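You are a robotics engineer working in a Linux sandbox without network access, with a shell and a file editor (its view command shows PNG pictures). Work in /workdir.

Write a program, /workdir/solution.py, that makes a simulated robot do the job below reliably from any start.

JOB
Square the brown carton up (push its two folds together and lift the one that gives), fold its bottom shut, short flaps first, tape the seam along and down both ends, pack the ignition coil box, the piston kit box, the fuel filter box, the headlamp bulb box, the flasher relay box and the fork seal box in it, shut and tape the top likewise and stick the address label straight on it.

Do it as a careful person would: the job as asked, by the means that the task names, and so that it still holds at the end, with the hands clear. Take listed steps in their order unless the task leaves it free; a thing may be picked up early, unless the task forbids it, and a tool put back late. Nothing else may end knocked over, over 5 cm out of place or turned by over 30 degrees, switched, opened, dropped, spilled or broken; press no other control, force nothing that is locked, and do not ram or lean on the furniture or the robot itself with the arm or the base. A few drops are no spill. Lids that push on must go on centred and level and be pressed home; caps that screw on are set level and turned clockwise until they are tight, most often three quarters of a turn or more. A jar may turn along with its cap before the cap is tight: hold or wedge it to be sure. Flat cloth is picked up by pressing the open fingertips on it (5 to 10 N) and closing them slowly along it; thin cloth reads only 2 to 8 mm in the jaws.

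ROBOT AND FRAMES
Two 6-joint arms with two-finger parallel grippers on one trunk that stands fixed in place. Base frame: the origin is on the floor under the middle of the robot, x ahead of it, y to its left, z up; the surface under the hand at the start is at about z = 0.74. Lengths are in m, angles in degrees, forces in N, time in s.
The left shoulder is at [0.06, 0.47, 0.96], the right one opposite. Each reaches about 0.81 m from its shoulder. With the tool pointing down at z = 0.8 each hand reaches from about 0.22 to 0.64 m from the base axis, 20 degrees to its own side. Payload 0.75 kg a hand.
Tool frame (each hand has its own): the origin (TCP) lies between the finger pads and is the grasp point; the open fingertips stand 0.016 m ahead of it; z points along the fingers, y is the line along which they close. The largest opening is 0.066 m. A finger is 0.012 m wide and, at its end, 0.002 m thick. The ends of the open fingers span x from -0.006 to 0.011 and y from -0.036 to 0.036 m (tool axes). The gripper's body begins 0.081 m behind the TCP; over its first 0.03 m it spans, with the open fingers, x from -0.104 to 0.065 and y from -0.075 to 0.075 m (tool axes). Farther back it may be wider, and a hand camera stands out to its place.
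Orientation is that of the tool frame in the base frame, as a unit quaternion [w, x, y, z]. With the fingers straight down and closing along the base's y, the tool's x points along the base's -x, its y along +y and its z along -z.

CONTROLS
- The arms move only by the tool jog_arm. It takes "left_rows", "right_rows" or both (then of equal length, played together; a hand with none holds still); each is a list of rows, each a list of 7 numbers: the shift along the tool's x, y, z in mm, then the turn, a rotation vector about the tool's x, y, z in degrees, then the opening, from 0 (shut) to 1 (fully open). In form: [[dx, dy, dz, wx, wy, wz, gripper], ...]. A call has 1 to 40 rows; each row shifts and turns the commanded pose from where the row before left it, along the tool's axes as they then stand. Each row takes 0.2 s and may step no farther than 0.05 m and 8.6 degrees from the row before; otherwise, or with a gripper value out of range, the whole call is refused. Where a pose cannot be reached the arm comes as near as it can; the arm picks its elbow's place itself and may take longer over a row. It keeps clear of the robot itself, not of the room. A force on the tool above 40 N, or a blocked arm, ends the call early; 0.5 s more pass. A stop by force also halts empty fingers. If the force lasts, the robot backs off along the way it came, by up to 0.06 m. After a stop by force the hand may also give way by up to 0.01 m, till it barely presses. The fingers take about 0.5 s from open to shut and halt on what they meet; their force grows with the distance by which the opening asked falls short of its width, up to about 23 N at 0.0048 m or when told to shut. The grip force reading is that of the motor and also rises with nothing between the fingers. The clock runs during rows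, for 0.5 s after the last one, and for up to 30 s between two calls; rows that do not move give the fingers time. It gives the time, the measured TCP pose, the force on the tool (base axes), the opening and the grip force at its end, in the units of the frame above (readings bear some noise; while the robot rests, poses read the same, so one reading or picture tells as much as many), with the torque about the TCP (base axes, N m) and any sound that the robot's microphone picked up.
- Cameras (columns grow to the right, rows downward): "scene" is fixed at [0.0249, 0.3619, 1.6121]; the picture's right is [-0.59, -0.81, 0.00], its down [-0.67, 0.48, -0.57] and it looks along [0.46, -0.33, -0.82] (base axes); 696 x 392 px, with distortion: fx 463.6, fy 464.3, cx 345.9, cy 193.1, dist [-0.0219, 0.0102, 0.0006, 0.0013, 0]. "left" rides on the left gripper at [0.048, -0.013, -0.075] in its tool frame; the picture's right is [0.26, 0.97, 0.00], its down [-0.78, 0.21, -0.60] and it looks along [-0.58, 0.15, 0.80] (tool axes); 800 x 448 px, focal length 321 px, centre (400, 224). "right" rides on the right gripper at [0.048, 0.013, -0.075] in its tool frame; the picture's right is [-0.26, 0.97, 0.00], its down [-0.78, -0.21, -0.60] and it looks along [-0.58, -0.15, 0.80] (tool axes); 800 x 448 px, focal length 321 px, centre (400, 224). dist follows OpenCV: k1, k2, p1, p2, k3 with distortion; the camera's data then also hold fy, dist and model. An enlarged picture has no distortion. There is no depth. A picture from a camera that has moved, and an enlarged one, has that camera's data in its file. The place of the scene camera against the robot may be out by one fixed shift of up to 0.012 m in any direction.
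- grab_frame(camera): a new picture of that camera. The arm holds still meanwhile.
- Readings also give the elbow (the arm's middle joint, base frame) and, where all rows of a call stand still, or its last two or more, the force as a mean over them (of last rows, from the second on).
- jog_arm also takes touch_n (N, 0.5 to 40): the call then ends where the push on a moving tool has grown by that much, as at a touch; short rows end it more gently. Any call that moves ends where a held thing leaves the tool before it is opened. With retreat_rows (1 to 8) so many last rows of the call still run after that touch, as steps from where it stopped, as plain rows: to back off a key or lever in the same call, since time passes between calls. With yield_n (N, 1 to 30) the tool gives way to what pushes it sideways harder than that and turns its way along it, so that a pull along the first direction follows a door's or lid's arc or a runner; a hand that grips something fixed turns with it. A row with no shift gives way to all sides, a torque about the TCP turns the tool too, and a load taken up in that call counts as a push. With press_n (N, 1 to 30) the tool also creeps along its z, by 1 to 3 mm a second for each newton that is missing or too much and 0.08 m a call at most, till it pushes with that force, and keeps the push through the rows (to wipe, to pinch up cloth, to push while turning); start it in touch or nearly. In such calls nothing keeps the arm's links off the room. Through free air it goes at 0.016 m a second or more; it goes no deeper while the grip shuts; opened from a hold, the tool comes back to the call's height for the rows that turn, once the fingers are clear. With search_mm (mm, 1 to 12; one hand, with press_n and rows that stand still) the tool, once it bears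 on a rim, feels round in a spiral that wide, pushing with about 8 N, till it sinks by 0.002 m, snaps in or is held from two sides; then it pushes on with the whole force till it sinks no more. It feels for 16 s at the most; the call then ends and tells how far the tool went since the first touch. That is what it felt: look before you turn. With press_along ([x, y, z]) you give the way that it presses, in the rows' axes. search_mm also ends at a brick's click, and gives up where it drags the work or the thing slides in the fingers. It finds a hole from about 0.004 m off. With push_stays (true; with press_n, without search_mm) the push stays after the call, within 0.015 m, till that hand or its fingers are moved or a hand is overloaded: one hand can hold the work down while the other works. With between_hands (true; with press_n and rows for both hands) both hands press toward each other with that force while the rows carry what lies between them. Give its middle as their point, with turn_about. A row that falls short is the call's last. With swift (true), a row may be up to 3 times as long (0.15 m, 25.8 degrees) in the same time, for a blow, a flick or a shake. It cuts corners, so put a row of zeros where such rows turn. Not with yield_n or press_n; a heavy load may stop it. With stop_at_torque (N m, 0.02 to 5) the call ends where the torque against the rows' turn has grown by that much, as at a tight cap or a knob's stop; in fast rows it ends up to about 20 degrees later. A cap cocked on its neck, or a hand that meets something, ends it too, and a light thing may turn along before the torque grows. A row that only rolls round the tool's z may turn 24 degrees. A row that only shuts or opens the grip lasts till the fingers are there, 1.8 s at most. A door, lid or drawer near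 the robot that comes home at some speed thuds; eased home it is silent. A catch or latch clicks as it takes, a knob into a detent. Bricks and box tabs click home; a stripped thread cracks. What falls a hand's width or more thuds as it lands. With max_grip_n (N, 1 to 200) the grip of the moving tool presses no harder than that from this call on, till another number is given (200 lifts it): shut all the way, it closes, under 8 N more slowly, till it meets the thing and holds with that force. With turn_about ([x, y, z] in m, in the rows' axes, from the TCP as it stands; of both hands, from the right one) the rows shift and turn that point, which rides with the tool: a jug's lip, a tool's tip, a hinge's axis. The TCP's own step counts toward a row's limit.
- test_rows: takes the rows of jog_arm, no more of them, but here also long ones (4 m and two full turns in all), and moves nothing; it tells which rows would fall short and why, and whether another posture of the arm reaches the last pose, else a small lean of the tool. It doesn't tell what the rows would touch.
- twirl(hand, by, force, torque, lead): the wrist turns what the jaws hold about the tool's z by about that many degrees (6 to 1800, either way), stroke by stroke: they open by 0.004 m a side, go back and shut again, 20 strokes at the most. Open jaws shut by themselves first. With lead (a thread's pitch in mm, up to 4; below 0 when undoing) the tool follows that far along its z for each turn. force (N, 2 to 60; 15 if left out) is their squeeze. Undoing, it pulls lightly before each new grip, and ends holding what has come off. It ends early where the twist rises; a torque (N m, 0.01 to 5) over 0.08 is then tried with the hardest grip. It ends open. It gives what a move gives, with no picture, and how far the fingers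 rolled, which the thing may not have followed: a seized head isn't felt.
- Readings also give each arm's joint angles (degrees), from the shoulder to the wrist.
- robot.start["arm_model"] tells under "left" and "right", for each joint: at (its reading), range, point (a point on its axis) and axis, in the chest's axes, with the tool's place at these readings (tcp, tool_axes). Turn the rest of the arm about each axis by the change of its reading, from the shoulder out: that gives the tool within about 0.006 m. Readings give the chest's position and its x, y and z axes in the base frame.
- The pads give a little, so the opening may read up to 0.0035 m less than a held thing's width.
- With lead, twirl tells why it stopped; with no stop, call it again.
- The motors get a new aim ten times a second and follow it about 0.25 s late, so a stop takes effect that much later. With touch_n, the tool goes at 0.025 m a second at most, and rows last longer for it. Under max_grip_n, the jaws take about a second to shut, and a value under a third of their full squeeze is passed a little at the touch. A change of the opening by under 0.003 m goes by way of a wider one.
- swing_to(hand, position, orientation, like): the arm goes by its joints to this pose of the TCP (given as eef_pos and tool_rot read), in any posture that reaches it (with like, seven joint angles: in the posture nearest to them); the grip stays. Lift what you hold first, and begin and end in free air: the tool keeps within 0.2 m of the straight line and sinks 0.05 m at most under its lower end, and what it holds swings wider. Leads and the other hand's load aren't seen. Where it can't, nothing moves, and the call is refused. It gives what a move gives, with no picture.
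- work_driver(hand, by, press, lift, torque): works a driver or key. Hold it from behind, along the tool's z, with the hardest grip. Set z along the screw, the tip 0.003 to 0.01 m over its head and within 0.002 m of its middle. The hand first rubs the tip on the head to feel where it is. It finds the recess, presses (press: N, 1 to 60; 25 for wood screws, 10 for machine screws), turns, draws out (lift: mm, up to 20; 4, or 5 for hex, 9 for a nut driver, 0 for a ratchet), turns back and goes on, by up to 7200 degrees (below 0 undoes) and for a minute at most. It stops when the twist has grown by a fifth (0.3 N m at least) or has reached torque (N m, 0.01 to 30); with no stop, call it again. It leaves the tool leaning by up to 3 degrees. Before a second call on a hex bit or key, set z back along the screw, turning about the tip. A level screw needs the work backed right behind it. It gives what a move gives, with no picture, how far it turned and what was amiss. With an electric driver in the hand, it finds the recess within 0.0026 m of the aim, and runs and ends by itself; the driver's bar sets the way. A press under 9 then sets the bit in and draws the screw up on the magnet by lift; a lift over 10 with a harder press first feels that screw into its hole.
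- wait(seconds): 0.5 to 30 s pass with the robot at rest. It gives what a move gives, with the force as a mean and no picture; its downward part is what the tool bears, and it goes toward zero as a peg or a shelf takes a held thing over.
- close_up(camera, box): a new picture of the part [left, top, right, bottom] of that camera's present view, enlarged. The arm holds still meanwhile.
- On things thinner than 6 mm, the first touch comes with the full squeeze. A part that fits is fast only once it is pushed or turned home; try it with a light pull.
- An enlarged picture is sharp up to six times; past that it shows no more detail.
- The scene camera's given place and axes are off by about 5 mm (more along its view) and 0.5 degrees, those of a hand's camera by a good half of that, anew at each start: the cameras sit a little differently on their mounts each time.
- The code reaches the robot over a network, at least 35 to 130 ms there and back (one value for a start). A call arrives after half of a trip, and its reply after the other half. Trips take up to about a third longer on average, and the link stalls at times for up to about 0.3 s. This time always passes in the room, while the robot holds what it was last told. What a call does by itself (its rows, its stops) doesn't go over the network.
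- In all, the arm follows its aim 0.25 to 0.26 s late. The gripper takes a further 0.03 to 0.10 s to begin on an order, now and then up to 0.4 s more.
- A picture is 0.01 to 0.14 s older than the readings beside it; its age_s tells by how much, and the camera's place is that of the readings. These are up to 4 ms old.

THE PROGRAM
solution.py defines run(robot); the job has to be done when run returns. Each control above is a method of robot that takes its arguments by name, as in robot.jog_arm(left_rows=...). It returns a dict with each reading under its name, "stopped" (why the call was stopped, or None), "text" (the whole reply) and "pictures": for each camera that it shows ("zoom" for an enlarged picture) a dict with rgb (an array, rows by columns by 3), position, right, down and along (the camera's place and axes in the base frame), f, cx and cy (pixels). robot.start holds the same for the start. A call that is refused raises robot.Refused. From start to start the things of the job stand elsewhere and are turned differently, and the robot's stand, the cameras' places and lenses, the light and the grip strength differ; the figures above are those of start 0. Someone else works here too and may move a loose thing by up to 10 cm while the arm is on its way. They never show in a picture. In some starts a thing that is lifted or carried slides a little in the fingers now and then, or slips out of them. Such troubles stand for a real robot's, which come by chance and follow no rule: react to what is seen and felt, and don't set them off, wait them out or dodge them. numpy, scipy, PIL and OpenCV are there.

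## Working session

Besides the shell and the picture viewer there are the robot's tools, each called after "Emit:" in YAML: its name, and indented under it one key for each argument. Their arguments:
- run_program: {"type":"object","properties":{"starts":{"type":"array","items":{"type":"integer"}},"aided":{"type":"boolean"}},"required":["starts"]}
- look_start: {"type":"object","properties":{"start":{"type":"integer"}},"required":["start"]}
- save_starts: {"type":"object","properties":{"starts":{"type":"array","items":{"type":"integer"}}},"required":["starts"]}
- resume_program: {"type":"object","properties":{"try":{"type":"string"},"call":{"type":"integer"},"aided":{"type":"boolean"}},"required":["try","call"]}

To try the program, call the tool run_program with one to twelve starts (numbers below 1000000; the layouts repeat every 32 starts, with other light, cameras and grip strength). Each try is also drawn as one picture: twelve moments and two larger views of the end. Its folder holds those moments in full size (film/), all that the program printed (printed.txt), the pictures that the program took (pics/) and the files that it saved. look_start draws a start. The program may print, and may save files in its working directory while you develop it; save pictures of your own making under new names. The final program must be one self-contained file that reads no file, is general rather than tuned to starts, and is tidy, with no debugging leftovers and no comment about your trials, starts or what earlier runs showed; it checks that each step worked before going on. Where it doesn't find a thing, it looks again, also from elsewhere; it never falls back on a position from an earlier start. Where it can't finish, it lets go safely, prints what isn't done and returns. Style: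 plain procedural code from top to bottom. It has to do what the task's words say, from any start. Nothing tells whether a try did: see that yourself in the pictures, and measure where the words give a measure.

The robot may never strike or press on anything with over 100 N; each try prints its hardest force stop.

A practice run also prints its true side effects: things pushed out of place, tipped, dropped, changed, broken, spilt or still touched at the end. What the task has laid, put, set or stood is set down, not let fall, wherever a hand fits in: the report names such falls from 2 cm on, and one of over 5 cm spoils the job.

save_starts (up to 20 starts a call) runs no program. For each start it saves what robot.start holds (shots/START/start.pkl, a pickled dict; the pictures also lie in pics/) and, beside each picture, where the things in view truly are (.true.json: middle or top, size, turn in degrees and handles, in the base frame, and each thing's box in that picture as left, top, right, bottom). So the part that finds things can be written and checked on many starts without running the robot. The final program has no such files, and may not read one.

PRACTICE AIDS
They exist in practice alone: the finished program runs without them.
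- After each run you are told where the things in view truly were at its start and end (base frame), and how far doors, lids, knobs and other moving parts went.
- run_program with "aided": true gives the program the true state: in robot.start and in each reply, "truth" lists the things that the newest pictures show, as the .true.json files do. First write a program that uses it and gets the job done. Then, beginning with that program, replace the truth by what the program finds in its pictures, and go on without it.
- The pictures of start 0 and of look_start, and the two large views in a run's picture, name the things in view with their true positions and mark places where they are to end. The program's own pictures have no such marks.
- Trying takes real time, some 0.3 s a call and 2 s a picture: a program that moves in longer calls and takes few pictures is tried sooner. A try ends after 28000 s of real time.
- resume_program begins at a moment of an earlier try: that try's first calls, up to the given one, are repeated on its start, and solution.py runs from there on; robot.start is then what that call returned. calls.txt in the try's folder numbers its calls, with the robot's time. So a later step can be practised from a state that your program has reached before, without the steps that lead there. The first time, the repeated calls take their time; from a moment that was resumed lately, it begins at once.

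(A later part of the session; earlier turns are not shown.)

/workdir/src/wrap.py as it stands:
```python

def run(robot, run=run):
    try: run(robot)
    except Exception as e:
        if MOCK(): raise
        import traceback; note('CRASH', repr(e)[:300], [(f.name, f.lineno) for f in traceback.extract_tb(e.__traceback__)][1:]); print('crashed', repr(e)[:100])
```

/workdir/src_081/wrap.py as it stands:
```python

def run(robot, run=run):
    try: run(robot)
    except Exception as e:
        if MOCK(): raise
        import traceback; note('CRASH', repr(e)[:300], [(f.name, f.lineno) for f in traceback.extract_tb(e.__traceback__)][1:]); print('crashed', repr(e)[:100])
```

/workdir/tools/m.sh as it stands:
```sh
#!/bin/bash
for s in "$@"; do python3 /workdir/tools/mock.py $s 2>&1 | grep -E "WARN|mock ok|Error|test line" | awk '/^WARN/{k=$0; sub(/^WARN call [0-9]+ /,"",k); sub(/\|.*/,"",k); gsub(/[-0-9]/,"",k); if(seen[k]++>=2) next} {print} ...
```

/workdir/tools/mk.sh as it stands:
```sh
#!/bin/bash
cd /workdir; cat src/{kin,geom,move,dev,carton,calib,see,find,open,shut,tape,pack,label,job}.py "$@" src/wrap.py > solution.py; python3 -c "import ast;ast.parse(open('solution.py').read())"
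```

```bash
cd /workdir && grep -h -A1 'pinched r' runs/08[013]*/log.txt | cut -c1-130;  grep -h ' down l\|box \[' runs/083_start{9,11,13}/log.txt runs/081_start{3,6,12,18}/log.txt | cut -c1-62 | paste - - | sed -e 's/(\[[^\t]*\t[0-9]* */ /' | sort -k11,11 | cut -c1-120| head -50; ls runs/083_start9/*pinched*; cat tools/lay.py | head -30
```

```text
1196 pinched r e[5 0 6] F[-8 1 1] w3 ([0.431, 0.019, 0.792], -35.0, 90) rw87 lt90 rt90
1196    address label {'centre': [0.487, -0.515, 0.821], 'yaw': -90.0, 'tilt': 0, 'foot_top_z': [0.815, 0.826]}
--
1190 pinched r e[1 -1 3] F[6 1 -8] w5 ([0.433, 0.011, 0.792], -37.0, 90) rw88 lt90 rt90 bt90 ft90
1190    address label {'centre': [0.435, -0.483, 0.818], 'yaw': -72.0, 'tilt': 0, 'foot_top_z': [0.815, 0.82]}
--
1176 pinched r e[3 0 5] F[5 0 -6] w4 ([0.435, 0.014, 0.792], -36.0, 90) rw87 rt90 bt90 lt90 ft90
1176    address label {'centre': [0.416, -0.481, 0.82], 'yaw': -84.0, 'tilt': 0, 'foot_top_z': [0.815, 0.825]}
--
1167 pinched r e[4 1 7] F[0 0 -4] w3 ([0.429, 0.013, 0.792], -35.0, 90) rw87 rt90 bt90 lt90 ft90
1167    address label {'centre': [0.496, -0.467, 0.821], 'yaw': -81.0, 'tilt': 0, 'foot_top_z': [0.815, 0.826]}
--
1294 pinched r e[2 0 4] F[2 0 -1] w5 ([0.444, 0.014, 0.792], -35.0, 90) rw87 rt90 bt90 lt90
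1294    address label {'centre': [0.456, -0.476, 0.818], 'yaw': -94.0, 'tilt': 0, 'foot_top_z': [0.815, 0.821]}
--
1331 pinched r e[4 0 8] F[0 0 -4] w2 ([0.438, 0.013, 0.792], -36.0, 90) rw87 rt90 bt90 lt90 ft90
1331    address label {'centre': [0.527, -0.471, 0.822], 'yaw': -85.0, 'tilt': 0, 'foot_top_z': [0.815, 0.829]}
996 ease fork seal box [125, 93, 59, 55, 56]	1005 down l e[0 0 -1] F[-1 1 2] w42 ([0.439, 0.079, 0.792], -4
1009     fork seal box [ -4.  19. -49.] -137.0 0	1126 shorts down l e[-1 0 -1] F[0 -1 -1] w0 r e[-5 0 -4] F[-1 
610 ease piston kit box [95, 70, 45, 50, 52]	618 down l e[2 -1 5] F[2 -2 -5] w54 ([0.435, 0.077, 0.792], -4
621 ease piston kit box [97, 71, 47, 52, 54]	630 down l e[2 1 4] F[1 -2 -4] w54 ([0.435, 0.08, 0.792], -46.
624 ease piston kit box [95, 69, 44, 49, 51]	633 down l e[2 2 4] F[0 -1 -3] w54 ([0.432, 0.077, 0.792], -47
629 ease piston kit box [76, 50, 26, 31, 32]	637 down l e[1 1 4] F[1 -1 -4] w54 ([0.433, 0.059, 0.792], -46
684 ease piston kit box [97, 71, 47, 52, 54]	694 down l e[3 0 5] F[1 -2 -5] w54 ([0.442, 0.082, 0.792], -46
685 ease fuel filter box [129, 97, 65, 69, 71]	695 down l e[-4 -8 13] F[3 -3 -12] w35 ([0.431, 0.079, 0.793],
696 ease fuel filter box [126, 94, 62, 65, 67]	707 down l e[-3 -6 13] F[3 -4 -13] w35 ([0.439, 0.079, 0.793],
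701 ease flasher relay box [94, 69, 40, 31, 32]	719 down l e[4 -2 9] F[0 0 -9] w38 ([0.435, 0.076, 0.792], -46
720 ease flasher relay box [96, 70, 41, 32, 34]	729 down l e[4 1 8] F[-2 2 -6] w38 ([0.435, 0.08, 0.792], -46.
721 ease flasher relay box [96, 70, 41, 31, 33]	733 down l e[3 -1 8] F[-2 3 -5] w38 ([0.432, 0.076, 0.792], -4
718 ease flasher relay box [76, 50, 21, 11, 13]	735 down l e[3 -1 8] F[-2 3 -5] w38 ([0.433, 0.059, 0.792], -4
724     flasher relay box [ 61. -34. -78.] 45.0 0	756 ease headlamp bulb box [125, 92, 56, 47, 48]
735     flasher relay box [ 63. -41. -79.] -132.0 0	764 ease headlamp bulb box [123, 91, 55, 46, 48]
740     flasher relay box [ 66. -43. -77.] 48.0 0	770 ease headlamp bulb box [109, 75, 39, 29, 31]
739     flasher relay box [ 62. -36. -76.] 45.0 0	785 ease headlamp bulb box [125, 92, 56, 46, 48]
782 ease headlamp bulb box [128, 95, 60, 50, 52]	787 SLIPPED headlamp bulb box [0.464 0.196 0.908]
782 ease flasher relay box [96, 71, 42, 32, 34]	801 down l e[5 -2 9] F[-1 1 -7] w38 ([0.442, 0.082, 0.792], -4
793 ease headlamp bulb box [125, 93, 57, 48, 49]	803 down l e[2 0 -2] F[-1 1 2] w36 ([0.439, 0.079, 0.792], -46
803 ease ignition coil box [125, 92, 57, 54, 57]	811 down l e[1 -4 2] F[0 0 -3] w50 ([0.435, 0.076, 0.793], -46
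809 ease ignition coil box [124, 91, 56, 53, 56]	818 down l e[-1 -1 2] F[-1 2 0] w50 ([0.434, 0.08, 0.793], -46
823 ease ignition coil box [110, 75, 40, 37, 40]	832 down l e[-3 -2 4] F[0 1 -1] w50 ([0.433, 0.058, 0.792], -4
826 ease ignition coil box [125, 91, 57, 54, 56]	835 down l e[-2 -1 2] F[0 1 -3] w50 ([0.432, 0.076, 0.793], -4
808     headlamp bulb box [ 57.  29. -79.] -136.0 0	840 ease ignition coil box [125, 92, 57, 54, 57]
840 ease headlamp bulb box [127, 95, 59, 50, 52]	850 down l e[-1 -4 9] F[0 0 -6] w36 ([0.431, 0.079, 0.793], -4
816     ignition coil box [ -4.  25. -80.] -136.0 0	852 ease fork seal box [125, 93, 59, 55, 56]
824     ignition coil box [  1.  20. -81.] -137.0 0	854 ease fork seal box [124, 91, 58, 54, 55]
840     ignition coil box [  0.  25. -78.] -137.0 0	869 ease fork seal box [125, 92, 58, 54, 56]
838     ignition coil box [  5.  22. -79.] -135.0 0	871 ease fork seal box [110, 76, 41, 37, 39]
810     flasher relay box [ 53. -46. -78.] 45.0 0	880 ease headlamp bulb box [126, 94, 58, 48, 50]
855     headlamp bulb box [ 63.  31. -62.] -152.0 38	887 ease ignition coil box [127, 94, 60, 57, 60]
924 ease ignition coil box [127, 94, 60, 57, 60]	934 down l e[0 -1 2] F[1 -2 -4] w50 ([0.442, 0.081, 0.793], -4
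931 ease fork seal box [127, 95, 61, 57, 59]	937 SLIPPED fork seal box [0.344 0.058 0.978]
944 ease fork seal box [125, 92, 58, 55, 56]	949 SLIPPED fork seal box [0.4   0.229 0.898]
938     ignition coil box [ -7.  16. -80.] -136.0 0	966 ease fork seal box [128, 95, 61, 58, 59]
747 down l e[2 -2 9] F[-1 2 -7] w38  flasher relay box [ 61. -32. -79.] 43.0 0
758 down l e[5 -1 9] F[-2 2 -8] w38  flasher relay box [ 57. -41. -79.] -134.0 0
861 down l e[1 0 -1] F[1 -2 -1] w42  fork seal box [ -2.  24. -48.] -136.0 0
863 down l e[-1 -1 0] F[-2 3 3] w42  fork seal box [  0.  22. -49.] -136.0 0
877 down l e[0 1 0] F[0 0 -1] w42  fork seal box [  1.  24. -46.] -136.0 0
880 down l e[-2 0 -2] F[-1 2 1] w42  fork seal box [  6.  21. -47.] -136.0 0
975 down l e[-1 -2 -1] F[0 0 0] w42  fork seal box [ -6.  16. -48.] -136.0 0
668 down l e[-4 -5 13] F[4 -5 -13] w35  fuel filter box [-68.  45. -79.] -136.0 0
674 down l e[0 1 -1] F[0 -1 1] w35  fuel filter box [-57.  33. -80.] -134.0 0
680 down l e[-5 -7 13] F[3 -2 -13] w35  fuel filter box [-70.  45. -76.] -137.0 0
686 down l e[-1 1 -2] F[0 0 1] w35  fuel filter box [-54.  32. -78.] -135.0 0
747 down l e[-1 -7 13] F[4 -5 -13] w35  fuel filter box [-75.  36. -78.] -134.0 0
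764 down l e[-2 -1 -1] F[0 1 -2] w36  headlamp bulb box [ 58.  36. -78.] -136.0 0
773 down l e[1 1 1] F[0 -1 1] w36  headlamp bulb box [ 63.  29. -79.] -137.0 0
import pickle,glob,re
seen={}
for f in sorted(glob.glob('runs/0[789]*_start*/ck_calibrated.pkl')):
    s=int(re.search(r'start(\d+)',f).group(1)); S=pickle.load(open(f,'rb'))
    seen[s]=S.get('seen',{})
for s in sorted(seen):
    T=seen[s]
    print(s,*['%s %s %s'%(n[:9],T[n]['centre'][:2],T[n]['yaw']) for n in ('brown carton','order tray','red tape gun','label feeder') if n in T])ls: cannot access 'runs/083_start9/*pinched*': No such file or directory
```

```bash
cd /workdir && tools/mk.sh && tools/m.sh 3 2 | grep -v 'q5\|test line\|body.: 0\|fold_\|hold_again\|put_box_in ' | tail -15
```

```text
WARN call 372 {'left jump': -2} | tape_seam move(left=[shifted(across, EZ * 0.02), shifted(aside, EZ * 0.02), shif
mock ok, t=1152
WARN call 409 {'left jump': -2} | tape_seam move(left=[shifted(across, EZ * 0.02), shifted(aside, EZ * 0.02), shif
mock ok, t=1243
```

Emit:
run_program:
  starts: [20,21,22,23,24,25,26,27]
  aided: true

```text
start 20: the program ran to its end; ended at 1252 s after 727 calls; force stops 0; side effects: none; picture: runs/084_start20/film.png
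truly, at the start (base frame, m): brown carton middle [0.46, 0.05, 0.742], turned -90.0 degrees; ignition coil box middle [0.528, 0.337, 0.764], turned -88.0 degrees; brown carton inside top [0.415, 0.05, 0.818], turned -90.0 degrees; piston kit box middle [0.341, 0.352, 0.765], turned -86.0 degrees; fuel filter box middle [0.433, 0.348, 0.762], turned -93.0 degrees; headlamp bulb box middle [0.432, 0.238, 0.763], turned -87.0 degrees; flasher relay box middle [0.527, 0.227, 0.763], turned -94.0 degrees; fork seal box middle [0.34, 0.246, 0.756], turned -92.0 degrees; address label middle [0.546, -0.477, 0.815], turned -81.0 degrees; order tray middle [0.432, 0.293, 0.746], turned -90.0 degrees; brown carton left bottom flap middle [0.375, 0.085, 0.748], turned to 0.0 degrees (shut 90.0, open 0.0); brown carton back bottom flap middle [0.371, -0.1, 0.751], turned to 0.0 degrees (shut 90.0, open 0.0); brown carton left wall middle [0.46, 0.085, 0.748], turned to 2.0 degrees (shut 90.0, open 0.0); brown carton front bottom flap middle [0.371, 0.05, 0.742], turned to 0.0 degrees (shut 90.0, open 0.0); brown carton back wall middle [0.46, -0.1, 0.751], turned to 178.0 degrees (shut 90.0, open 0.0); new pad pin middle [0.537, 0.508, 0.766], turned 35.0 degrees
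truly, at the end (base frame, m): brown carton middle [0.435, 0.009, 0.792], turned -36.0 degrees; address label middle [0.371, -0.075, 0.845], turned -126.0 degrees; order tray middle [0.432, 0.299, 0.746], turned -90.0 degrees; red tape gun middle [0.445, -0.287, 0.769], turned -14.0 degrees; brown carton back top flap middle [0.372, -0.088, 0.843], turned to 90.0 degrees (shut 90.0, open 0.0); brown carton back wall middle [0.35, -0.119, 0.792], turned to 92.3 degrees (shut 90.0, open 0.0); brown carton right top flap middle [0.451, -0.099, 0.839], turned to 89.9 degrees (shut 90.0, open 0.0); new pad pin middle [0.537, 0.508, 0.766], turned 35.0 degrees; brown carton right wall middle [0.483, -0.12, 0.792], turned to 87.7 degrees (shut 90.0, open 0.0); brown carton left top flap middle [0.333, -0.01, 0.839], turned to 89.9 degrees (shut 90.0, open 0.0); label feeder middle [0.572, -0.473, 0.777], turned -81.0 degrees; brown carton front top flap middle [0.412, -0.022, 0.843], turned to 90.3 degrees (shut 90.0, open 0.0); brown carton left wall middle [0.301, 0.011, 0.792], turned to 87.7 degrees (shut 90.0, open 0.0); new brake pad middle [0.6, 0.485, 0.783], turned -90.0 degrees; pad holder middle [0.575, 0.51, 0.753], turned -90.0 degrees
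truly, parts that move: brown carton left bottom flap turns from 90 (shut) to 0 (open) degrees: 0 at the start, -0.1 to 133.2 on the way, 89.7 at the end; brown carton back bottom flap turns from 90 (shut) to 0 (open) degrees: 0 at the start, -1.8 to 90.3 on the way, 90 at the end; brown carton left wall turns from 90 (shut) to 0 (open) degrees: 2 at the start, 2 to 90.9 on the way, 87.7 at the end; brown carton front bottom flap turns from 90 (shut) to 0 (open) degrees: 0 at the start, -1.6 to 90.4 on the way, 90 at the end; brown carton back wall turns from 90 (shut) to 0 (open) degrees: 178 at the start, 45 to 178 on the way, 92.3 at the end; brown carton left top flap turns from 90 (shut) to 0 (open) degrees: 0 at the start, 0 to 129.6 on the way, 89.9 at the end; brown carton front top flap turns from 90 (shut) to 0 (open) degrees: 0 at the start, 0 to 90.4 on the way, 90.3 at the end; brown carton back top flap turns from 90 (shut) to 0 (open) degrees: 0 at the start, -1.5 to 90.3 on the way, 90 at the end
The carton is packed, taped and labelled.

start 21: the program ran to its end; ended at 558 s after 316 calls; force stops 0; side effects: none; picture: runs/084_start21/film.png
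truly, at the start (base frame, m): brown carton middle [0.472, 0.051, 0.742], turned -89.0 degrees; ignition coil box middle [0.563, 0.338, 0.764], turned -88.0 degrees; brown carton inside top [0.427, 0.05, 0.818], turned -89.0 degrees; piston kit box middle [0.376, 0.351, 0.765], turned -86.0 degrees; fuel filter box middle [0.468, 0.348, 0.762], turned -93.0 degrees; headlamp bulb box middle [0.469, 0.238, 0.763], turned -87.0 degrees; flasher relay box middle [0.564, 0.228, 0.763], turned -94.0 degrees; fork seal box middle [0.377, 0.245, 0.756], turned -92.0 degrees; address label middle [0.456, -0.475, 0.815], turned -81.0 degrees; brown carton back bottom flap middle [0.385, -0.101, 0.751], turned to 0.0 degrees (shut 90.0, open 0.0); brown carton right bottom flap middle [0.39, -0.136, 0.744], turned to -0.0 degrees (shut 90.0, open 0.0); brown carton front bottom flap middle [0.383, 0.049, 0.742], turned to 0.0 degrees (shut 90.0, open 0.0); brown carton back wall middle [0.474, -0.099, 0.751], turned to 178.0 degrees (shut 90.0, open 0.0); brown carton left bottom flap middle [0.386, 0.084, 0.748], turned to 0.0 degrees (shut 90.0, open 0.0); brown carton left wall middle [0.471, 0.086, 0.748], turned to 2.0 degrees (shut 90.0, open 0.0); order tray middle [0.469, 0.293, 0.746], turned -90.0 degrees
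truly, at the end (base frame, m): brown carton middle [0.465, -0.013, 0.866], turned 144.0 degrees; ignition coil box middle [0.563, 0.344, 0.764], turned -87.0 degrees; brown carton inside top [0.42, -0.076, 0.911], turned 144.0 degrees; piston kit box middle [0.376, 0.355, 0.765], turned -85.0 degrees; fuel filter box middle [0.468, 0.353, 0.762], turned -92.0 degrees; headlamp bulb box middle [0.47, 0.248, 0.763], turned -88.0 degrees; flasher relay box middle [0.564, 0.238, 0.763], turned -92.0 degrees; fork seal box middle [0.377, 0.249, 0.756], turned -91.0 degrees; address label middle [0.456, -0.475, 0.815], turned -81.0 degrees; brown carton back wall middle [0.371, -0.135, 0.866], turned to 92.3 degrees (shut 90.0, open 0.0); brown carton back bottom flap middle [0.393, -0.104, 0.917], turned to 89.9 degrees (shut 90.0, open 0.0); red tape gun middle [0.432, -0.306, 0.769], turned 5.0 degrees; label feeder middle [0.482, -0.471, 0.777], turned -81.0 degrees; order tray middle [0.468, 0.298, 0.746], turned -89.0 degrees; brown carton back top flap middle [0.371, -0.135, 0.778], turned to -0.2 degrees (shut 90.0, open 0.0); brown carton left wall middle [0.508, -0.14, 0.866], turned to 87.7 degrees (shut 90.0, open 0.0)
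truly, parts that move: brown carton back bottom flap turns from 90 (shut) to 0 (open) degrees: 0 at the start, -1.7 to 90.3 on the way, 89.9 at the end; brown carton right bottom flap turns from 90 (shut) to 0 (open) degrees: -0 at the start, -0.1 to 127.3 on the way, 90 at the end; brown carton front bottom flap turns from 90 (shut) to 0 (open) degrees: 0 at the start, -0.8 to 90.5 on the way, 90.3 at the end; brown carton back wall turns from 90 (shut) to 0 (open) degrees: 178 at the start, 45 to 178 on the way, 92.3 at the end; brown carton left bottom flap turns from 90 (shut) to 0 (open) degrees: 0 at the start, 0 to 133.7 on the way, 90 at the end; brown carton left wall turns from 90 (shut) to 0 (open) degrees: 2 at the start, 2 to 91.1 on the way, 87.7 at the end; brown carton left top flap turns from 90 (shut) to 0 (open) degrees: 0 at the start, 0 to 1.3 on the way, 1.3 at the end; brown carton front top flap turns from 90 (shut) to 0 (open) degrees: 0 at the start, -0.8 to 1.8 on the way, 1.6 at the end
Stopped: left hand cannot reach [0.482 0.026 0.905].
Not done: turn it over, pack the piston kit box, pack the fuel filter box, pack the flasher relay box, pack the headlamp bulb box, pack the ignition coil box, pack the fork seal box, shut its top, tape its top, stick the label on straight.

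start 22: the program ran to its end; ended at 1289 s after 724 calls; force stops 0; side effects: none; picture: runs/084_start22/film.png
truly, at the start (base frame, m): brown carton middle [0.396, 0.053, 0.742], turned -86.0 degrees; ignition coil box middle [0.528, 0.352, 0.764], turned -86.0 degrees; brown carton inside top [0.351, 0.05, 0.818], turned -86.0 degrees; piston kit box middle [0.341, 0.359, 0.765], turned -84.0 degrees; fuel filter box middle [0.433, 0.359, 0.762], turned -91.0 degrees; headlamp bulb box middle [0.436, 0.249, 0.763], turned -85.0 degrees; flasher relay box middle [0.531, 0.242, 0.763], turned -92.0 degrees; fork seal box middle [0.344, 0.253, 0.756], turned -90.0 degrees; address label middle [0.396, -0.482, 0.815], turned -76.0 degrees; brown carton back bottom flap middle [0.316, -0.102, 0.751], turned to 0.0 degrees (shut 90.0, open 0.0); brown carton back wall middle [0.405, -0.097, 0.751], turned to 178.0 degrees (shut 90.0, open 0.0); order tray middle [0.435, 0.304, 0.746], turned -88.0 degrees; new pad pin middle [0.487, 0.508, 0.766], turned 35.0 degrees; brown carton front bottom flap middle [0.307, 0.047, 0.742], turned to 0.0 degrees (shut 90.0, open 0.0); new brake pad middle [0.55, 0.485, 0.783], turned -90.0 degrees; brown carton left bottom flap middle [0.309, 0.083, 0.748], turned to 0.0 degrees (shut 90.0, open 0.0)
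truly, at the end (base frame, m): brown carton middle [0.428, 0.018, 0.792], turned -33.0 degrees; flasher relay box middle [0.356, 0.024, 0.766], turned 57.0 degrees; address label middle [0.369, -0.068, 0.845], turned -124.0 degrees; label feeder middle [0.421, -0.476, 0.777], turned -76.0 degrees; red tape gun middle [0.421, -0.293, 0.769], turned -2.0 degrees; order tray middle [0.435, 0.304, 0.746], turned -88.0 degrees; brown carton back wall middle [0.347, -0.113, 0.792], turned to 91.8 degrees (shut 90.0, open 0.0); brown carton back top flap middle [0.368, -0.081, 0.843], turned to 90.0 degrees (shut 90.0, open 0.0); new pad pin middle [0.487, 0.508, 0.766], turned 35.0 degrees; brown carton right top flap middle [0.449, -0.089, 0.839], turned to 89.9 degrees (shut 90.0, open 0.0); brown carton right wall middle [0.481, -0.109, 0.792], turned to 88.2 degrees (shut 90.0, open 0.0); brown carton left top flap middle [0.326, -0.006, 0.839], turned to 89.9 degrees (shut 90.0, open 0.0); new brake pad middle [0.55, 0.485, 0.783], turned -90.0 degrees; pad holder middle [0.525, 0.51, 0.753], turned -90.0 degrees; brown carton front top flap middle [0.407, -0.014, 0.843], turned to 90.2 degrees (shut 90.0, open 0.0); brown carton left wall middle [0.294, 0.014, 0.792], turned to 88.2 degrees (shut 90.0, open 0.0)
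truly, parts that move: brown carton back bottom flap turns from 90 (shut) to 0 (open) degrees: 0 at the start, -1.7 to 90.3 on the way, 90 at the end; brown carton back wall turns from 90 (shut) to 0 (open) degrees: 178 at the start, 45.6 to 178 on the way, 91.8 at the end; brown carton front bottom flap turns from 90 (shut) to 0 (open) degrees: 0 at the start, -0.5 to 90.5 on the way, 90 at the end; brown carton left bottom flap turns from 90 (shut) to 0 (open) degrees: 0 at the start, 0 to 133.7 on the way, 89.7 at the end; brown carton left wall turns from 90 (shut) to 0 (open) degrees: 2 at the start, 2 to 90 on the way, 88.2 at the end; brown carton left top flap turns from 90 (shut) to 0 (open) degrees: 0 at the start, 0 to 126.3 on the way, 89.9 at the end; brown carton front top flap turns from 90 (shut) to 0 (open) degrees: 0 at the start, -1.5 to 90.4 on the way, 90.2 at the end; brown carton back top flap turns from 90 (shut) to 0 (open) degrees: 0 at the start, -1.8 to 90.3 on the way, 90 at the end
The carton is packed, taped and labelled.

start 23: the program ran to its end; ended at 1293 s after 733 calls; force stops 0; side effects: none; picture: runs/084_start23/film.png
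truly, at the start (base frame, m): brown carton middle [0.46, 0.05, 0.742], turned -90.0 degrees; ignition coil box middle [0.554, 0.356, 0.764], turned -83.0 degrees; brown carton inside top [0.415, 0.05, 0.818], turned -90.0 degrees; piston kit box middle [0.366, 0.354, 0.765], turned -81.0 degrees; fuel filter box middle [0.458, 0.359, 0.762], turned -88.0 degrees; headlamp bulb box middle [0.467, 0.249, 0.763], turned -82.0 degrees; flasher relay box middle [0.562, 0.247, 0.763], turned -89.0 degrees; fork seal box middle [0.375, 0.249, 0.756], turned -87.0 degrees; address label middle [0.493, -0.481, 0.815], turned -85.0 degrees; brown carton back bottom flap middle [0.371, -0.1, 0.751], turned to 0.0 degrees (shut 90.0, open 0.0); brown carton front bottom flap middle [0.371, 0.05, 0.742], turned to 0.0 degrees (shut 90.0, open 0.0); order tray middle [0.462, 0.304, 0.746], turned -85.0 degrees; brown carton left bottom flap middle [0.375, 0.085, 0.748], turned to 0.0 degrees (shut 90.0, open 0.0); brown carton back wall middle [0.46, -0.1, 0.751], turned to 178.0 degrees (shut 90.0, open 0.0); brown carton left wall middle [0.46, 0.085, 0.748], turned to 2.0 degrees (shut 90.0, open 0.0); new pad pin middle [0.537, 0.508, 0.766], turned 35.0 degrees
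truly, at the end (base frame, m): brown carton middle [0.431, 0.013, 0.792], turned -36.0 degrees; address label middle [0.366, -0.073, 0.845], turned -126.0 degrees; red tape gun middle [0.436, -0.286, 0.769], turned -15.0 degrees; brown carton back top flap middle [0.368, -0.084, 0.843], turned to 90.1 degrees (shut 90.0, open 0.0); brown carton back wall middle [0.345, -0.115, 0.792], turned to 92.2 degrees (shut 90.0, open 0.0); order tray middle [0.463, 0.304, 0.746], turned -85.0 degrees; brown carton right top flap middle [0.447, -0.095, 0.839], turned to 89.9 degrees (shut 90.0, open 0.0); label feeder middle [0.519, -0.479, 0.777], turned -85.0 degrees; brown carton right wall middle [0.479, -0.116, 0.792], turned to 87.8 degrees (shut 90.0, open 0.0); new pad pin middle [0.537, 0.508, 0.766], turned 35.0 degrees; brown carton left top flap middle [0.329, -0.007, 0.839], turned to 89.9 degrees (shut 90.0, open 0.0); brown carton front top flap middle [0.408, -0.018, 0.843], turned to 90.2 degrees (shut 90.0, open 0.0); brown carton left wall middle [0.297, 0.014, 0.792], turned to 87.8 degrees (shut 90.0, open 0.0); rusty pad pin middle [0.583, 0.654, 0.921], turned -105.0 degrees; new brake pad middle [0.6, 0.485, 0.783], turned -90.0 degrees; pad holder middle [0.575, 0.51, 0.753], turned -90.0 degrees
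truly, parts that move: brown carton back bottom flap turns from 90 (shut) to 0 (open) degrees: 0 at the start, -1.7 to 90.3 on the way, 90 at the end; brown carton front bottom flap turns from 90 (shut) to 0 (open) degrees: 0 at the start, -0.8 to 90.5 on the way, 90 at the end; brown carton left bottom flap turns from 90 (shut) to 0 (open) degrees: 0 at the start, 0 to 135.5 on the way, 89.7 at the end; brown carton back wall turns from 90 (shut) to 0 (open) degrees: 178 at the start, 45.1 to 178 on the way, 92.2 at the end; brown carton left wall turns from 90 (shut) to 0 (open) degrees: 2 at the start, 2 to 90.6 on the way, 87.8 at the end; brown carton left top flap turns from 90 (shut) to 0 (open) degrees: 0 at the start, 0 to 126.4 on the way, 89.9 at the end; brown carton front top flap turns from 90 (shut) to 0 (open) degrees: 0 at the start, -1 to 90.4 on the way, 90.2 at the end; brown carton back top flap turns from 90 (shut) to 0 (open) degrees: 0 at the start, -1.6 to 90.3 on the way, 90.1 at the end
The carton is packed, taped and labelled.

start 24: the program ran to its end; ended at 1302 s after 734 calls; force stops 0; side effects: none; picture: runs/084_start24/film.png
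truly, at the start (base frame, m): brown carton middle [0.471, 0.057, 0.742], turned -92.0 degrees; ignition coil box middle [0.355, 0.271, 0.764], turned 89.0 degrees; brown carton inside top [0.427, 0.058, 0.818], turned -92.0 degrees; piston kit box middle [0.541, 0.248, 0.765], turned 91.0 degrees; fuel filter box middle [0.449, 0.256, 0.762], turned 84.0 degrees; headlamp bulb box middle [0.455, 0.365, 0.763], turned 90.0 degrees; flasher relay box middle [0.361, 0.381, 0.763], turned 83.0 degrees; fork seal box middle [0.546, 0.353, 0.756], turned 85.0 degrees; address label middle [0.506, -0.464, 0.815], turned -115.0 degrees; brown carton back bottom flap middle [0.377, -0.09, 0.751], turned to 0.0 degrees (shut 90.0, open 0.0); brown carton front bottom flap middle [0.382, 0.06, 0.742], turned to 0.0 degrees (shut 90.0, open 0.0); brown carton left bottom flap middle [0.387, 0.095, 0.748], turned to 0.0 degrees (shut 90.0, open 0.0); brown carton back wall middle [0.466, -0.093, 0.751], turned to 178.0 degrees (shut 90.0, open 0.0); brown carton left wall middle [0.472, 0.092, 0.748], turned to 2.0 degrees (shut 90.0, open 0.0); order tray middle [0.452, 0.311, 0.746], turned 87.0 degrees; brown carton back top flap middle [0.555, -0.096, 0.751], turned to 0.0 degrees (shut 90.0, open 0.0)
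truly, at the end (base frame, m): brown carton middle [0.431, 0.013, 0.792], turned -35.0 degrees; address label middle [0.366, -0.075, 0.845], turned -125.0 degrees; red tape gun middle [0.423, -0.273, 0.769], turned 1.0 degrees; order tray middle [0.452, 0.311, 0.746], turned 87.0 degrees; brown carton back top flap middle [0.368, -0.084, 0.843], turned to 90.0 degrees (shut 90.0, open 0.0); brown carton back wall middle [0.346, -0.115, 0.792], turned to 91.2 degrees (shut 90.0, open 0.0); brown carton right top flap middle [0.449, -0.093, 0.839], turned to 89.9 degrees (shut 90.0, open 0.0); label feeder middle [0.53, -0.475, 0.777], turned -115.0 degrees; new pad pin middle [0.537, 0.508, 0.766], turned 35.0 degrees; brown carton right wall middle [0.481, -0.114, 0.792], turned to 88.8 degrees (shut 90.0, open 0.0); brown carton left top flap middle [0.328, -0.009, 0.839], turned to 89.9 degrees (shut 90.0, open 0.0); brown carton front top flap middle [0.409, -0.018, 0.843], turned to 90.3 degrees (shut 90.0, open 0.0); brown carton left wall middle [0.296, 0.012, 0.792], turned to 88.8 degrees (shut 90.0, open 0.0); new brake pad middle [0.6, 0.485, 0.783], turned -90.0 degrees; pad holder middle [0.575, 0.51, 0.753], turned -90.0 degrees
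truly, parts that move: brown carton back bottom flap turns from 90 (shut) to 0 (open) degrees: 0 at the start, -1.7 to 90.3 on the way, 90 at the end; brown carton front bottom flap turns from 90 (shut) to 0 (open) degrees: 0 at the start, -0.4 to 90.6 on the way, 90 at the end; brown carton left bottom flap turns from 90 (shut) to 0 (open) degrees: 0 at the start, 0 to 134.2 on the way, 89.7 at the end; brown carton back wall turns from 90 (shut) to 0 (open) degrees: 178 at the start, 45.1 to 178 on the way, 91.2 at the end; brown carton left wall turns from 90 (shut) to 0 (open) degrees: 2 at the start, 2 to 90.5 on the way, 88.8 at the end; brown carton back top flap turns from 90 (shut) to 0 (open) degrees: 0 at the start, -1.9 to 90.3 on the way, 90 at the end; brown carton left top flap turns from 90 (shut) to 0 (open) degrees: 0 at the start, 0 to 128 on the way, 89.9 at the end; brown carton front top flap turns from 90 (shut) to 0 (open) degrees: 0 at the start, -1.4 to 90.5 on the way, 90.3 at the end
The carton is packed, taped and labelled.

start 25: the program ran to its end; ended at 1321 s after 727 calls; force stops 0; side effects: none; picture: runs/084_start25/film.png
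truly, at the start (base frame, m): brown carton middle [0.46, 0.05, 0.742], turned -90.0 degrees; ignition coil box middle [0.533, 0.363, 0.764], turned -83.0 degrees; brown carton inside top [0.415, 0.05, 0.818], turned -90.0 degrees; piston kit box middle [0.345, 0.358, 0.765], turned -81.0 degrees; fuel filter box middle [0.437, 0.364, 0.762], turned -88.0 degrees; headlamp bulb box middle [0.447, 0.254, 0.763], turned -82.0 degrees; flasher relay box middle [0.543, 0.253, 0.763], turned -89.0 degrees; fork seal box middle [0.355, 0.253, 0.756], turned -87.0 degrees; address label middle [0.504, -0.473, 0.815], turned -76.0 degrees; brown carton back bottom flap middle [0.371, -0.1, 0.751], turned to 0.0 degrees (shut 90.0, open 0.0); order tray middle [0.442, 0.309, 0.746], turned -85.0 degrees; brown carton back wall middle [0.46, -0.1, 0.751], turned to 178.0 degrees (shut 90.0, open 0.0); brown carton front bottom flap middle [0.371, 0.05, 0.742], turned to 0.0 degrees (shut 90.0, open 0.0); brown carton left bottom flap middle [0.375, 0.085, 0.748], turned to 0.0 degrees (shut 90.0, open 0.0); brown carton left wall middle [0.46, 0.085, 0.748], turned to 2.0 degrees (shut 90.0, open 0.0); brown carton back top flap middle [0.549, -0.1, 0.751], turned to 0.0 degrees (shut 90.0, open 0.0)
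truly, at the end (base frame, m): brown carton middle [0.435, 0.023, 0.792], turned -34.0 degrees; address label middle [0.375, -0.062, 0.845], turned -125.0 degrees; order tray middle [0.442, 0.309, 0.746], turned -85.0 degrees; red tape gun middle [0.469, -0.286, 0.769], turned 10.0 degrees; brown carton back top flap middle [0.375, -0.075, 0.843], turned to 90.0 degrees (shut 90.0, open 0.0); brown carton back wall middle [0.353, -0.107, 0.792], turned to 92.2 degrees (shut 90.0, open 0.0); label feeder middle [0.53, -0.467, 0.777], turned -76.0 degrees; brown carton right top flap middle [0.454, -0.085, 0.839], turned to 89.9 degrees (shut 90.0, open 0.0); brown carton right wall middle [0.486, -0.105, 0.792], turned to 87.8 degrees (shut 90.0, open 0.0); brown carton left top flap middle [0.334, 0.001, 0.839], turned to 89.9 degrees (shut 90.0, open 0.0); brown carton front top flap middle [0.414, -0.009, 0.843], turned to 90.3 degrees (shut 90.0, open 0.0); brown carton left wall middle [0.302, 0.021, 0.792], turned to 87.8 degrees (shut 90.0, open 0.0); pad holder middle [0.575, 0.51, 0.753], turned -90.0 degrees; new brake pad middle [0.6, 0.535, 0.783], turned -90.0 degrees
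truly, parts that move: brown carton back bottom flap turns from 90 (shut) to 0 (open) degrees: 0 at the start, -1.7 to 90.3 on the way, 90 at the end; brown carton back wall turns from 90 (shut) to 0 (open) degrees: 178 at the start, 45.3 to 178 on the way, 92.2 at the end; brown carton front bottom flap turns from 90 (shut) to 0 (open) degrees: 0 at the start, -0.4 to 90.5 on the way, 90 at the end; brown carton left bottom flap turns from 90 (shut) to 0 (open) degrees: 0 at the start, 0 to 133.9 on the way, 89.7 at the end; brown carton left wall turns from 90 (shut) to 0 (open) degrees: 2 at the start, 2 to 90.5 on the way, 87.8 at the end; brown carton back top flap turns from 90 (shut) to 0 (open) degrees: 0 at the start, -1.7 to 90.3 on the way, 90 at the end; brown carton left top flap turns from 90 (shut) to 0 (open) degrees: 0 at the start, 0 to 128.1 on the way, 89.9 at the end; brown carton front top flap turns from 90 (shut) to 0 (open) degrees: 0 at the start, -1.4 to 90.4 on the way, 90.3 at the end
The carton is packed, taped and labelled.

start 26: the program ran to its end; ended at 955 s after 532 calls; force stops 0; side effects: post relay was dropped, not set down; flasher relay box was let fall 22 cm into its place; picture: runs/084_start26/film.png
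truly, at the start (base frame, m): brown carton middle [0.36, -0.015, 0.742], turned -94.0 degrees; ignition coil box middle [0.482, 0.293, 0.764], turned -92.0 degrees; brown carton inside top [0.315, -0.011, 0.818], turned -94.0 degrees; piston kit box middle [0.297, 0.32, 0.765], turned -90.0 degrees; fuel filter box middle [0.388, 0.31, 0.762], turned -97.0 degrees; headlamp bulb box middle [0.38, 0.2, 0.763], turned -91.0 degrees; flasher relay box middle [0.474, 0.183, 0.763], turned -98.0 degrees; fork seal box middle [0.289, 0.214, 0.756], turned -96.0 degrees; address label middle [0.496, -0.523, 0.815], turned -99.0 degrees; order tray middle [0.384, 0.255, 0.746], turned -94.0 degrees; brown carton front bottom flap middle [0.271, -0.008, 0.742], turned to 0.0 degrees (shut 90.0, open 0.0); brown carton left bottom flap middle [0.278, 0.027, 0.748], turned to 0.0 degrees (shut 90.0, open 0.0); brown carton left wall middle [0.363, 0.02, 0.748], turned to 2.0 degrees (shut 90.0, open 0.0); brown carton back bottom flap middle [0.26, -0.158, 0.751], turned to 0.0 degrees (shut 90.0, open 0.0); brown carton back wall middle [0.349, -0.164, 0.751], turned to 178.0 degrees (shut 90.0, open 0.0); new pad pin middle [0.487, 0.458, 0.766], turned 35.0 degrees
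truly, at the end (base frame, m): brown carton middle [0.448, 0.055, 0.792], turned -54.0 degrees; ignition coil box middle [0.481, 0.3, 0.764], turned -91.0 degrees; piston kit box middle [0.46, -0.016, 0.768], turned -147.0 degrees; fuel filter box middle [0.394, -0.055, 0.765], turned -142.0 degrees; headlamp bulb box middle [0.381, 0.205, 0.763], turned -90.0 degrees; flasher relay box middle [0.272, 0.3, 0.769], turned -1.0 degrees; fork seal box middle [0.289, 0.217, 0.756], turned -95.0 degrees; address label middle [0.496, -0.523, 0.815], turned -99.0 degrees; red tape gun middle [0.388, -0.368, 0.769], turned 0.0 degrees; brown carton left top flap middle [0.323, 0.098, 0.877], turned to 0.0 degrees (shut 90.0, open 0.0); order tray middle [0.384, 0.26, 0.746], turned -93.0 degrees; new pad pin middle [0.487, 0.458, 0.766], turned 35.0 degrees; brown carton back top flap middle [0.327, -0.04, 0.881], turned to -1.4 degrees (shut 90.0, open 0.0); brown carton left wall middle [0.322, 0.098, 0.792], turned to 87.5 degrees (shut 90.0, open 0.0); brown carton right top flap middle [0.453, -0.083, 0.877], turned to 0.2 degrees (shut 90.0, open 0.0); brown carton front top flap middle [0.449, 0.055, 0.881], turned to -1.4 degrees (shut 90.0, open 0.0)
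truly, parts that move: brown carton front bottom flap turns from 90 (shut) to 0 (open) degrees: 0 at the start, -0.7 to 90.3 on the way, 90.2 at the end; brown carton left bottom flap turns from 90 (shut) to 0 (open) degrees: 0 at the start, -1.5 to 134.5 on the way, 89.9 at the end; brown carton left wall turns from 90 (shut) to 0 (open) degrees: 2 at the start, 2 to 135 on the way, 87.5 at the end; brown carton back bottom flap turns from 90 (shut) to 0 (open) degrees: 0 at the start, -1.7 to 90.3 on the way, 89.9 at the end; brown carton back wall turns from 90 (shut) to 0 (open) degrees: 178 at the start, 45 to 178 on the way, 92.5 at the end; brown carton left top flap turns from 90 (shut) to 0 (open) degrees: 0 at the start, 0 to 0 on the way, 0 at the end; brown carton back top flap turns from 90 (shut) to 0 (open) degrees: 0 at the start, -1.5 to 1 on the way, -1.4 at the end; brown carton front top flap turns from 90 (shut) to 0 (open) degrees: 0 at the start, -1.5 to 1 on the way, -1.4 at the end
Stopped: left hand cannot reach [0.373 0.038 0.871] [[-0.7, -0.58, -0.41], [-0.69, 0.69, 0.21], [0.16, 0.43, -0.89]] [ -62.   60.  -58. -159. -106.   78.].
Not done: pack the flasher relay box, pack the headlamp bulb box, pack the ignition coil box, pack the fork seal box, shut its top, tape its top, stick the label on straight.

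start 27: the program ran to its end; ended at 1241 s after 730 calls; force stops 0; side effects: none; picture: runs/084_start27/film.png
truly, at the start (base frame, m): brown carton middle [0.435, 0.06, 0.742], turned -96.0 degrees; ignition coil box middle [0.569, 0.356, 0.764], turned -88.0 degrees; brown carton inside top [0.39, 0.064, 0.818], turned -96.0 degrees; piston kit box middle [0.382, 0.37, 0.765], turned -86.0 degrees; fuel filter box middle [0.474, 0.367, 0.762], turned -93.0 degrees; headlamp bulb box middle [0.474, 0.257, 0.763], turned -87.0 degrees; flasher relay box middle [0.569, 0.246, 0.763], turned -94.0 degrees; fork seal box middle [0.382, 0.264, 0.756], turned -92.0 degrees; address label middle [0.546, -0.461, 0.815], turned -115.0 degrees; brown carton back bottom flap middle [0.33, -0.08, 0.751], turned to 0.0 degrees (shut 90.0, open 0.0); brown carton back wall middle [0.418, -0.089, 0.751], turned to 178.0 degrees (shut 90.0, open 0.0); brown carton front bottom flap middle [0.346, 0.069, 0.742], turned to 0.0 degrees (shut 90.0, open 0.0); brown carton left bottom flap middle [0.354, 0.104, 0.748], turned to 0.0 degrees (shut 90.0, open 0.0); brown carton left wall middle [0.439, 0.094, 0.748], turned to 2.0 degrees (shut 90.0, open 0.0); brown carton back top flap middle [0.506, -0.099, 0.751], turned to 0.0 degrees (shut 90.0, open 0.0); order tray middle [0.474, 0.312, 0.746], turned -90.0 degrees
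truly, at the end (base frame, m): brown carton middle [0.427, 0.015, 0.792], turned -34.0 degrees; flasher relay box middle [0.356, 0.022, 0.766], turned 59.0 degrees; address label middle [0.36, -0.072, 0.845], turned -125.0 degrees; brown carton back top flap middle [0.366, -0.083, 0.843], turned to 90.1 degrees (shut 90.0, open 0.0); brown carton back wall middle [0.344, -0.115, 0.792], turned to 91.7 degrees (shut 90.0, open 0.0); red tape gun middle [0.465, -0.274, 0.769], turned 4.0 degrees; order tray middle [0.474, 0.312, 0.746], turned -90.0 degrees; brown carton right top flap middle [0.446, -0.092, 0.839], turned to 89.9 degrees (shut 90.0, open 0.0); brown carton right wall middle [0.478, -0.112, 0.792], turned to 88.3 degrees (shut 90.0, open 0.0); new pad pin middle [0.537, 0.508, 0.766], turned 35.0 degrees; brown carton left top flap middle [0.325, -0.008, 0.839], turned to 89.9 degrees (shut 90.0, open 0.0); label feeder middle [0.569, -0.472, 0.777], turned -115.0 degrees; brown carton front top flap middle [0.405, -0.017, 0.843], turned to 90.2 degrees (shut 90.0, open 0.0); brown carton left wall middle [0.293, 0.013, 0.792], turned to 88.3 degrees (shut 90.0, open 0.0); rusty pad pin middle [0.583, 0.654, 0.921], turned -105.0 degrees; new brake pad middle [0.6, 0.485, 0.783], turned -90.0 degrees
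truly, parts that move: brown carton back bottom flap turns from 90 (shut) to 0 (open) degrees: 0 at the start, -1.7 to 90.3 on the way, 90 at the end; brown carton back wall turns from 90 (shut) to 0 (open) degrees: 178 at the start, 45 to 178 on the way, 91.7 at the end; brown carton front bottom flap turns from 90 (shut) to 0 (open) degrees: 0 at the start, -0.5 to 90.5 on the way, 90 at the end; brown carton left bottom flap turns from 90 (shut) to 0 (open) degrees: 0 at the start, -0.3 to 133.2 on the way, 89.7 at the end; brown carton left wall turns from 90 (shut) to 0 (open) degrees: 2 at the start, 2 to 90.4 on the way, 88.3 at the end; brown carton back top flap turns from 90 (shut) to 0 (open) degrees: 0 at the start, -1 to 90.3 on the way, 90.1 at the end; brown carton left top flap turns from 90 (shut) to 0 (open) degrees: 0 at the start, 0 to 128.6 on the way, 89.9 at the end; brown carton front top flap turns from 90 (shut) to 0 (open) degrees: 0 at the start, 0 to 90.4 on the way, 90.2 at the end
The carton is packed, taped and labelled.
```

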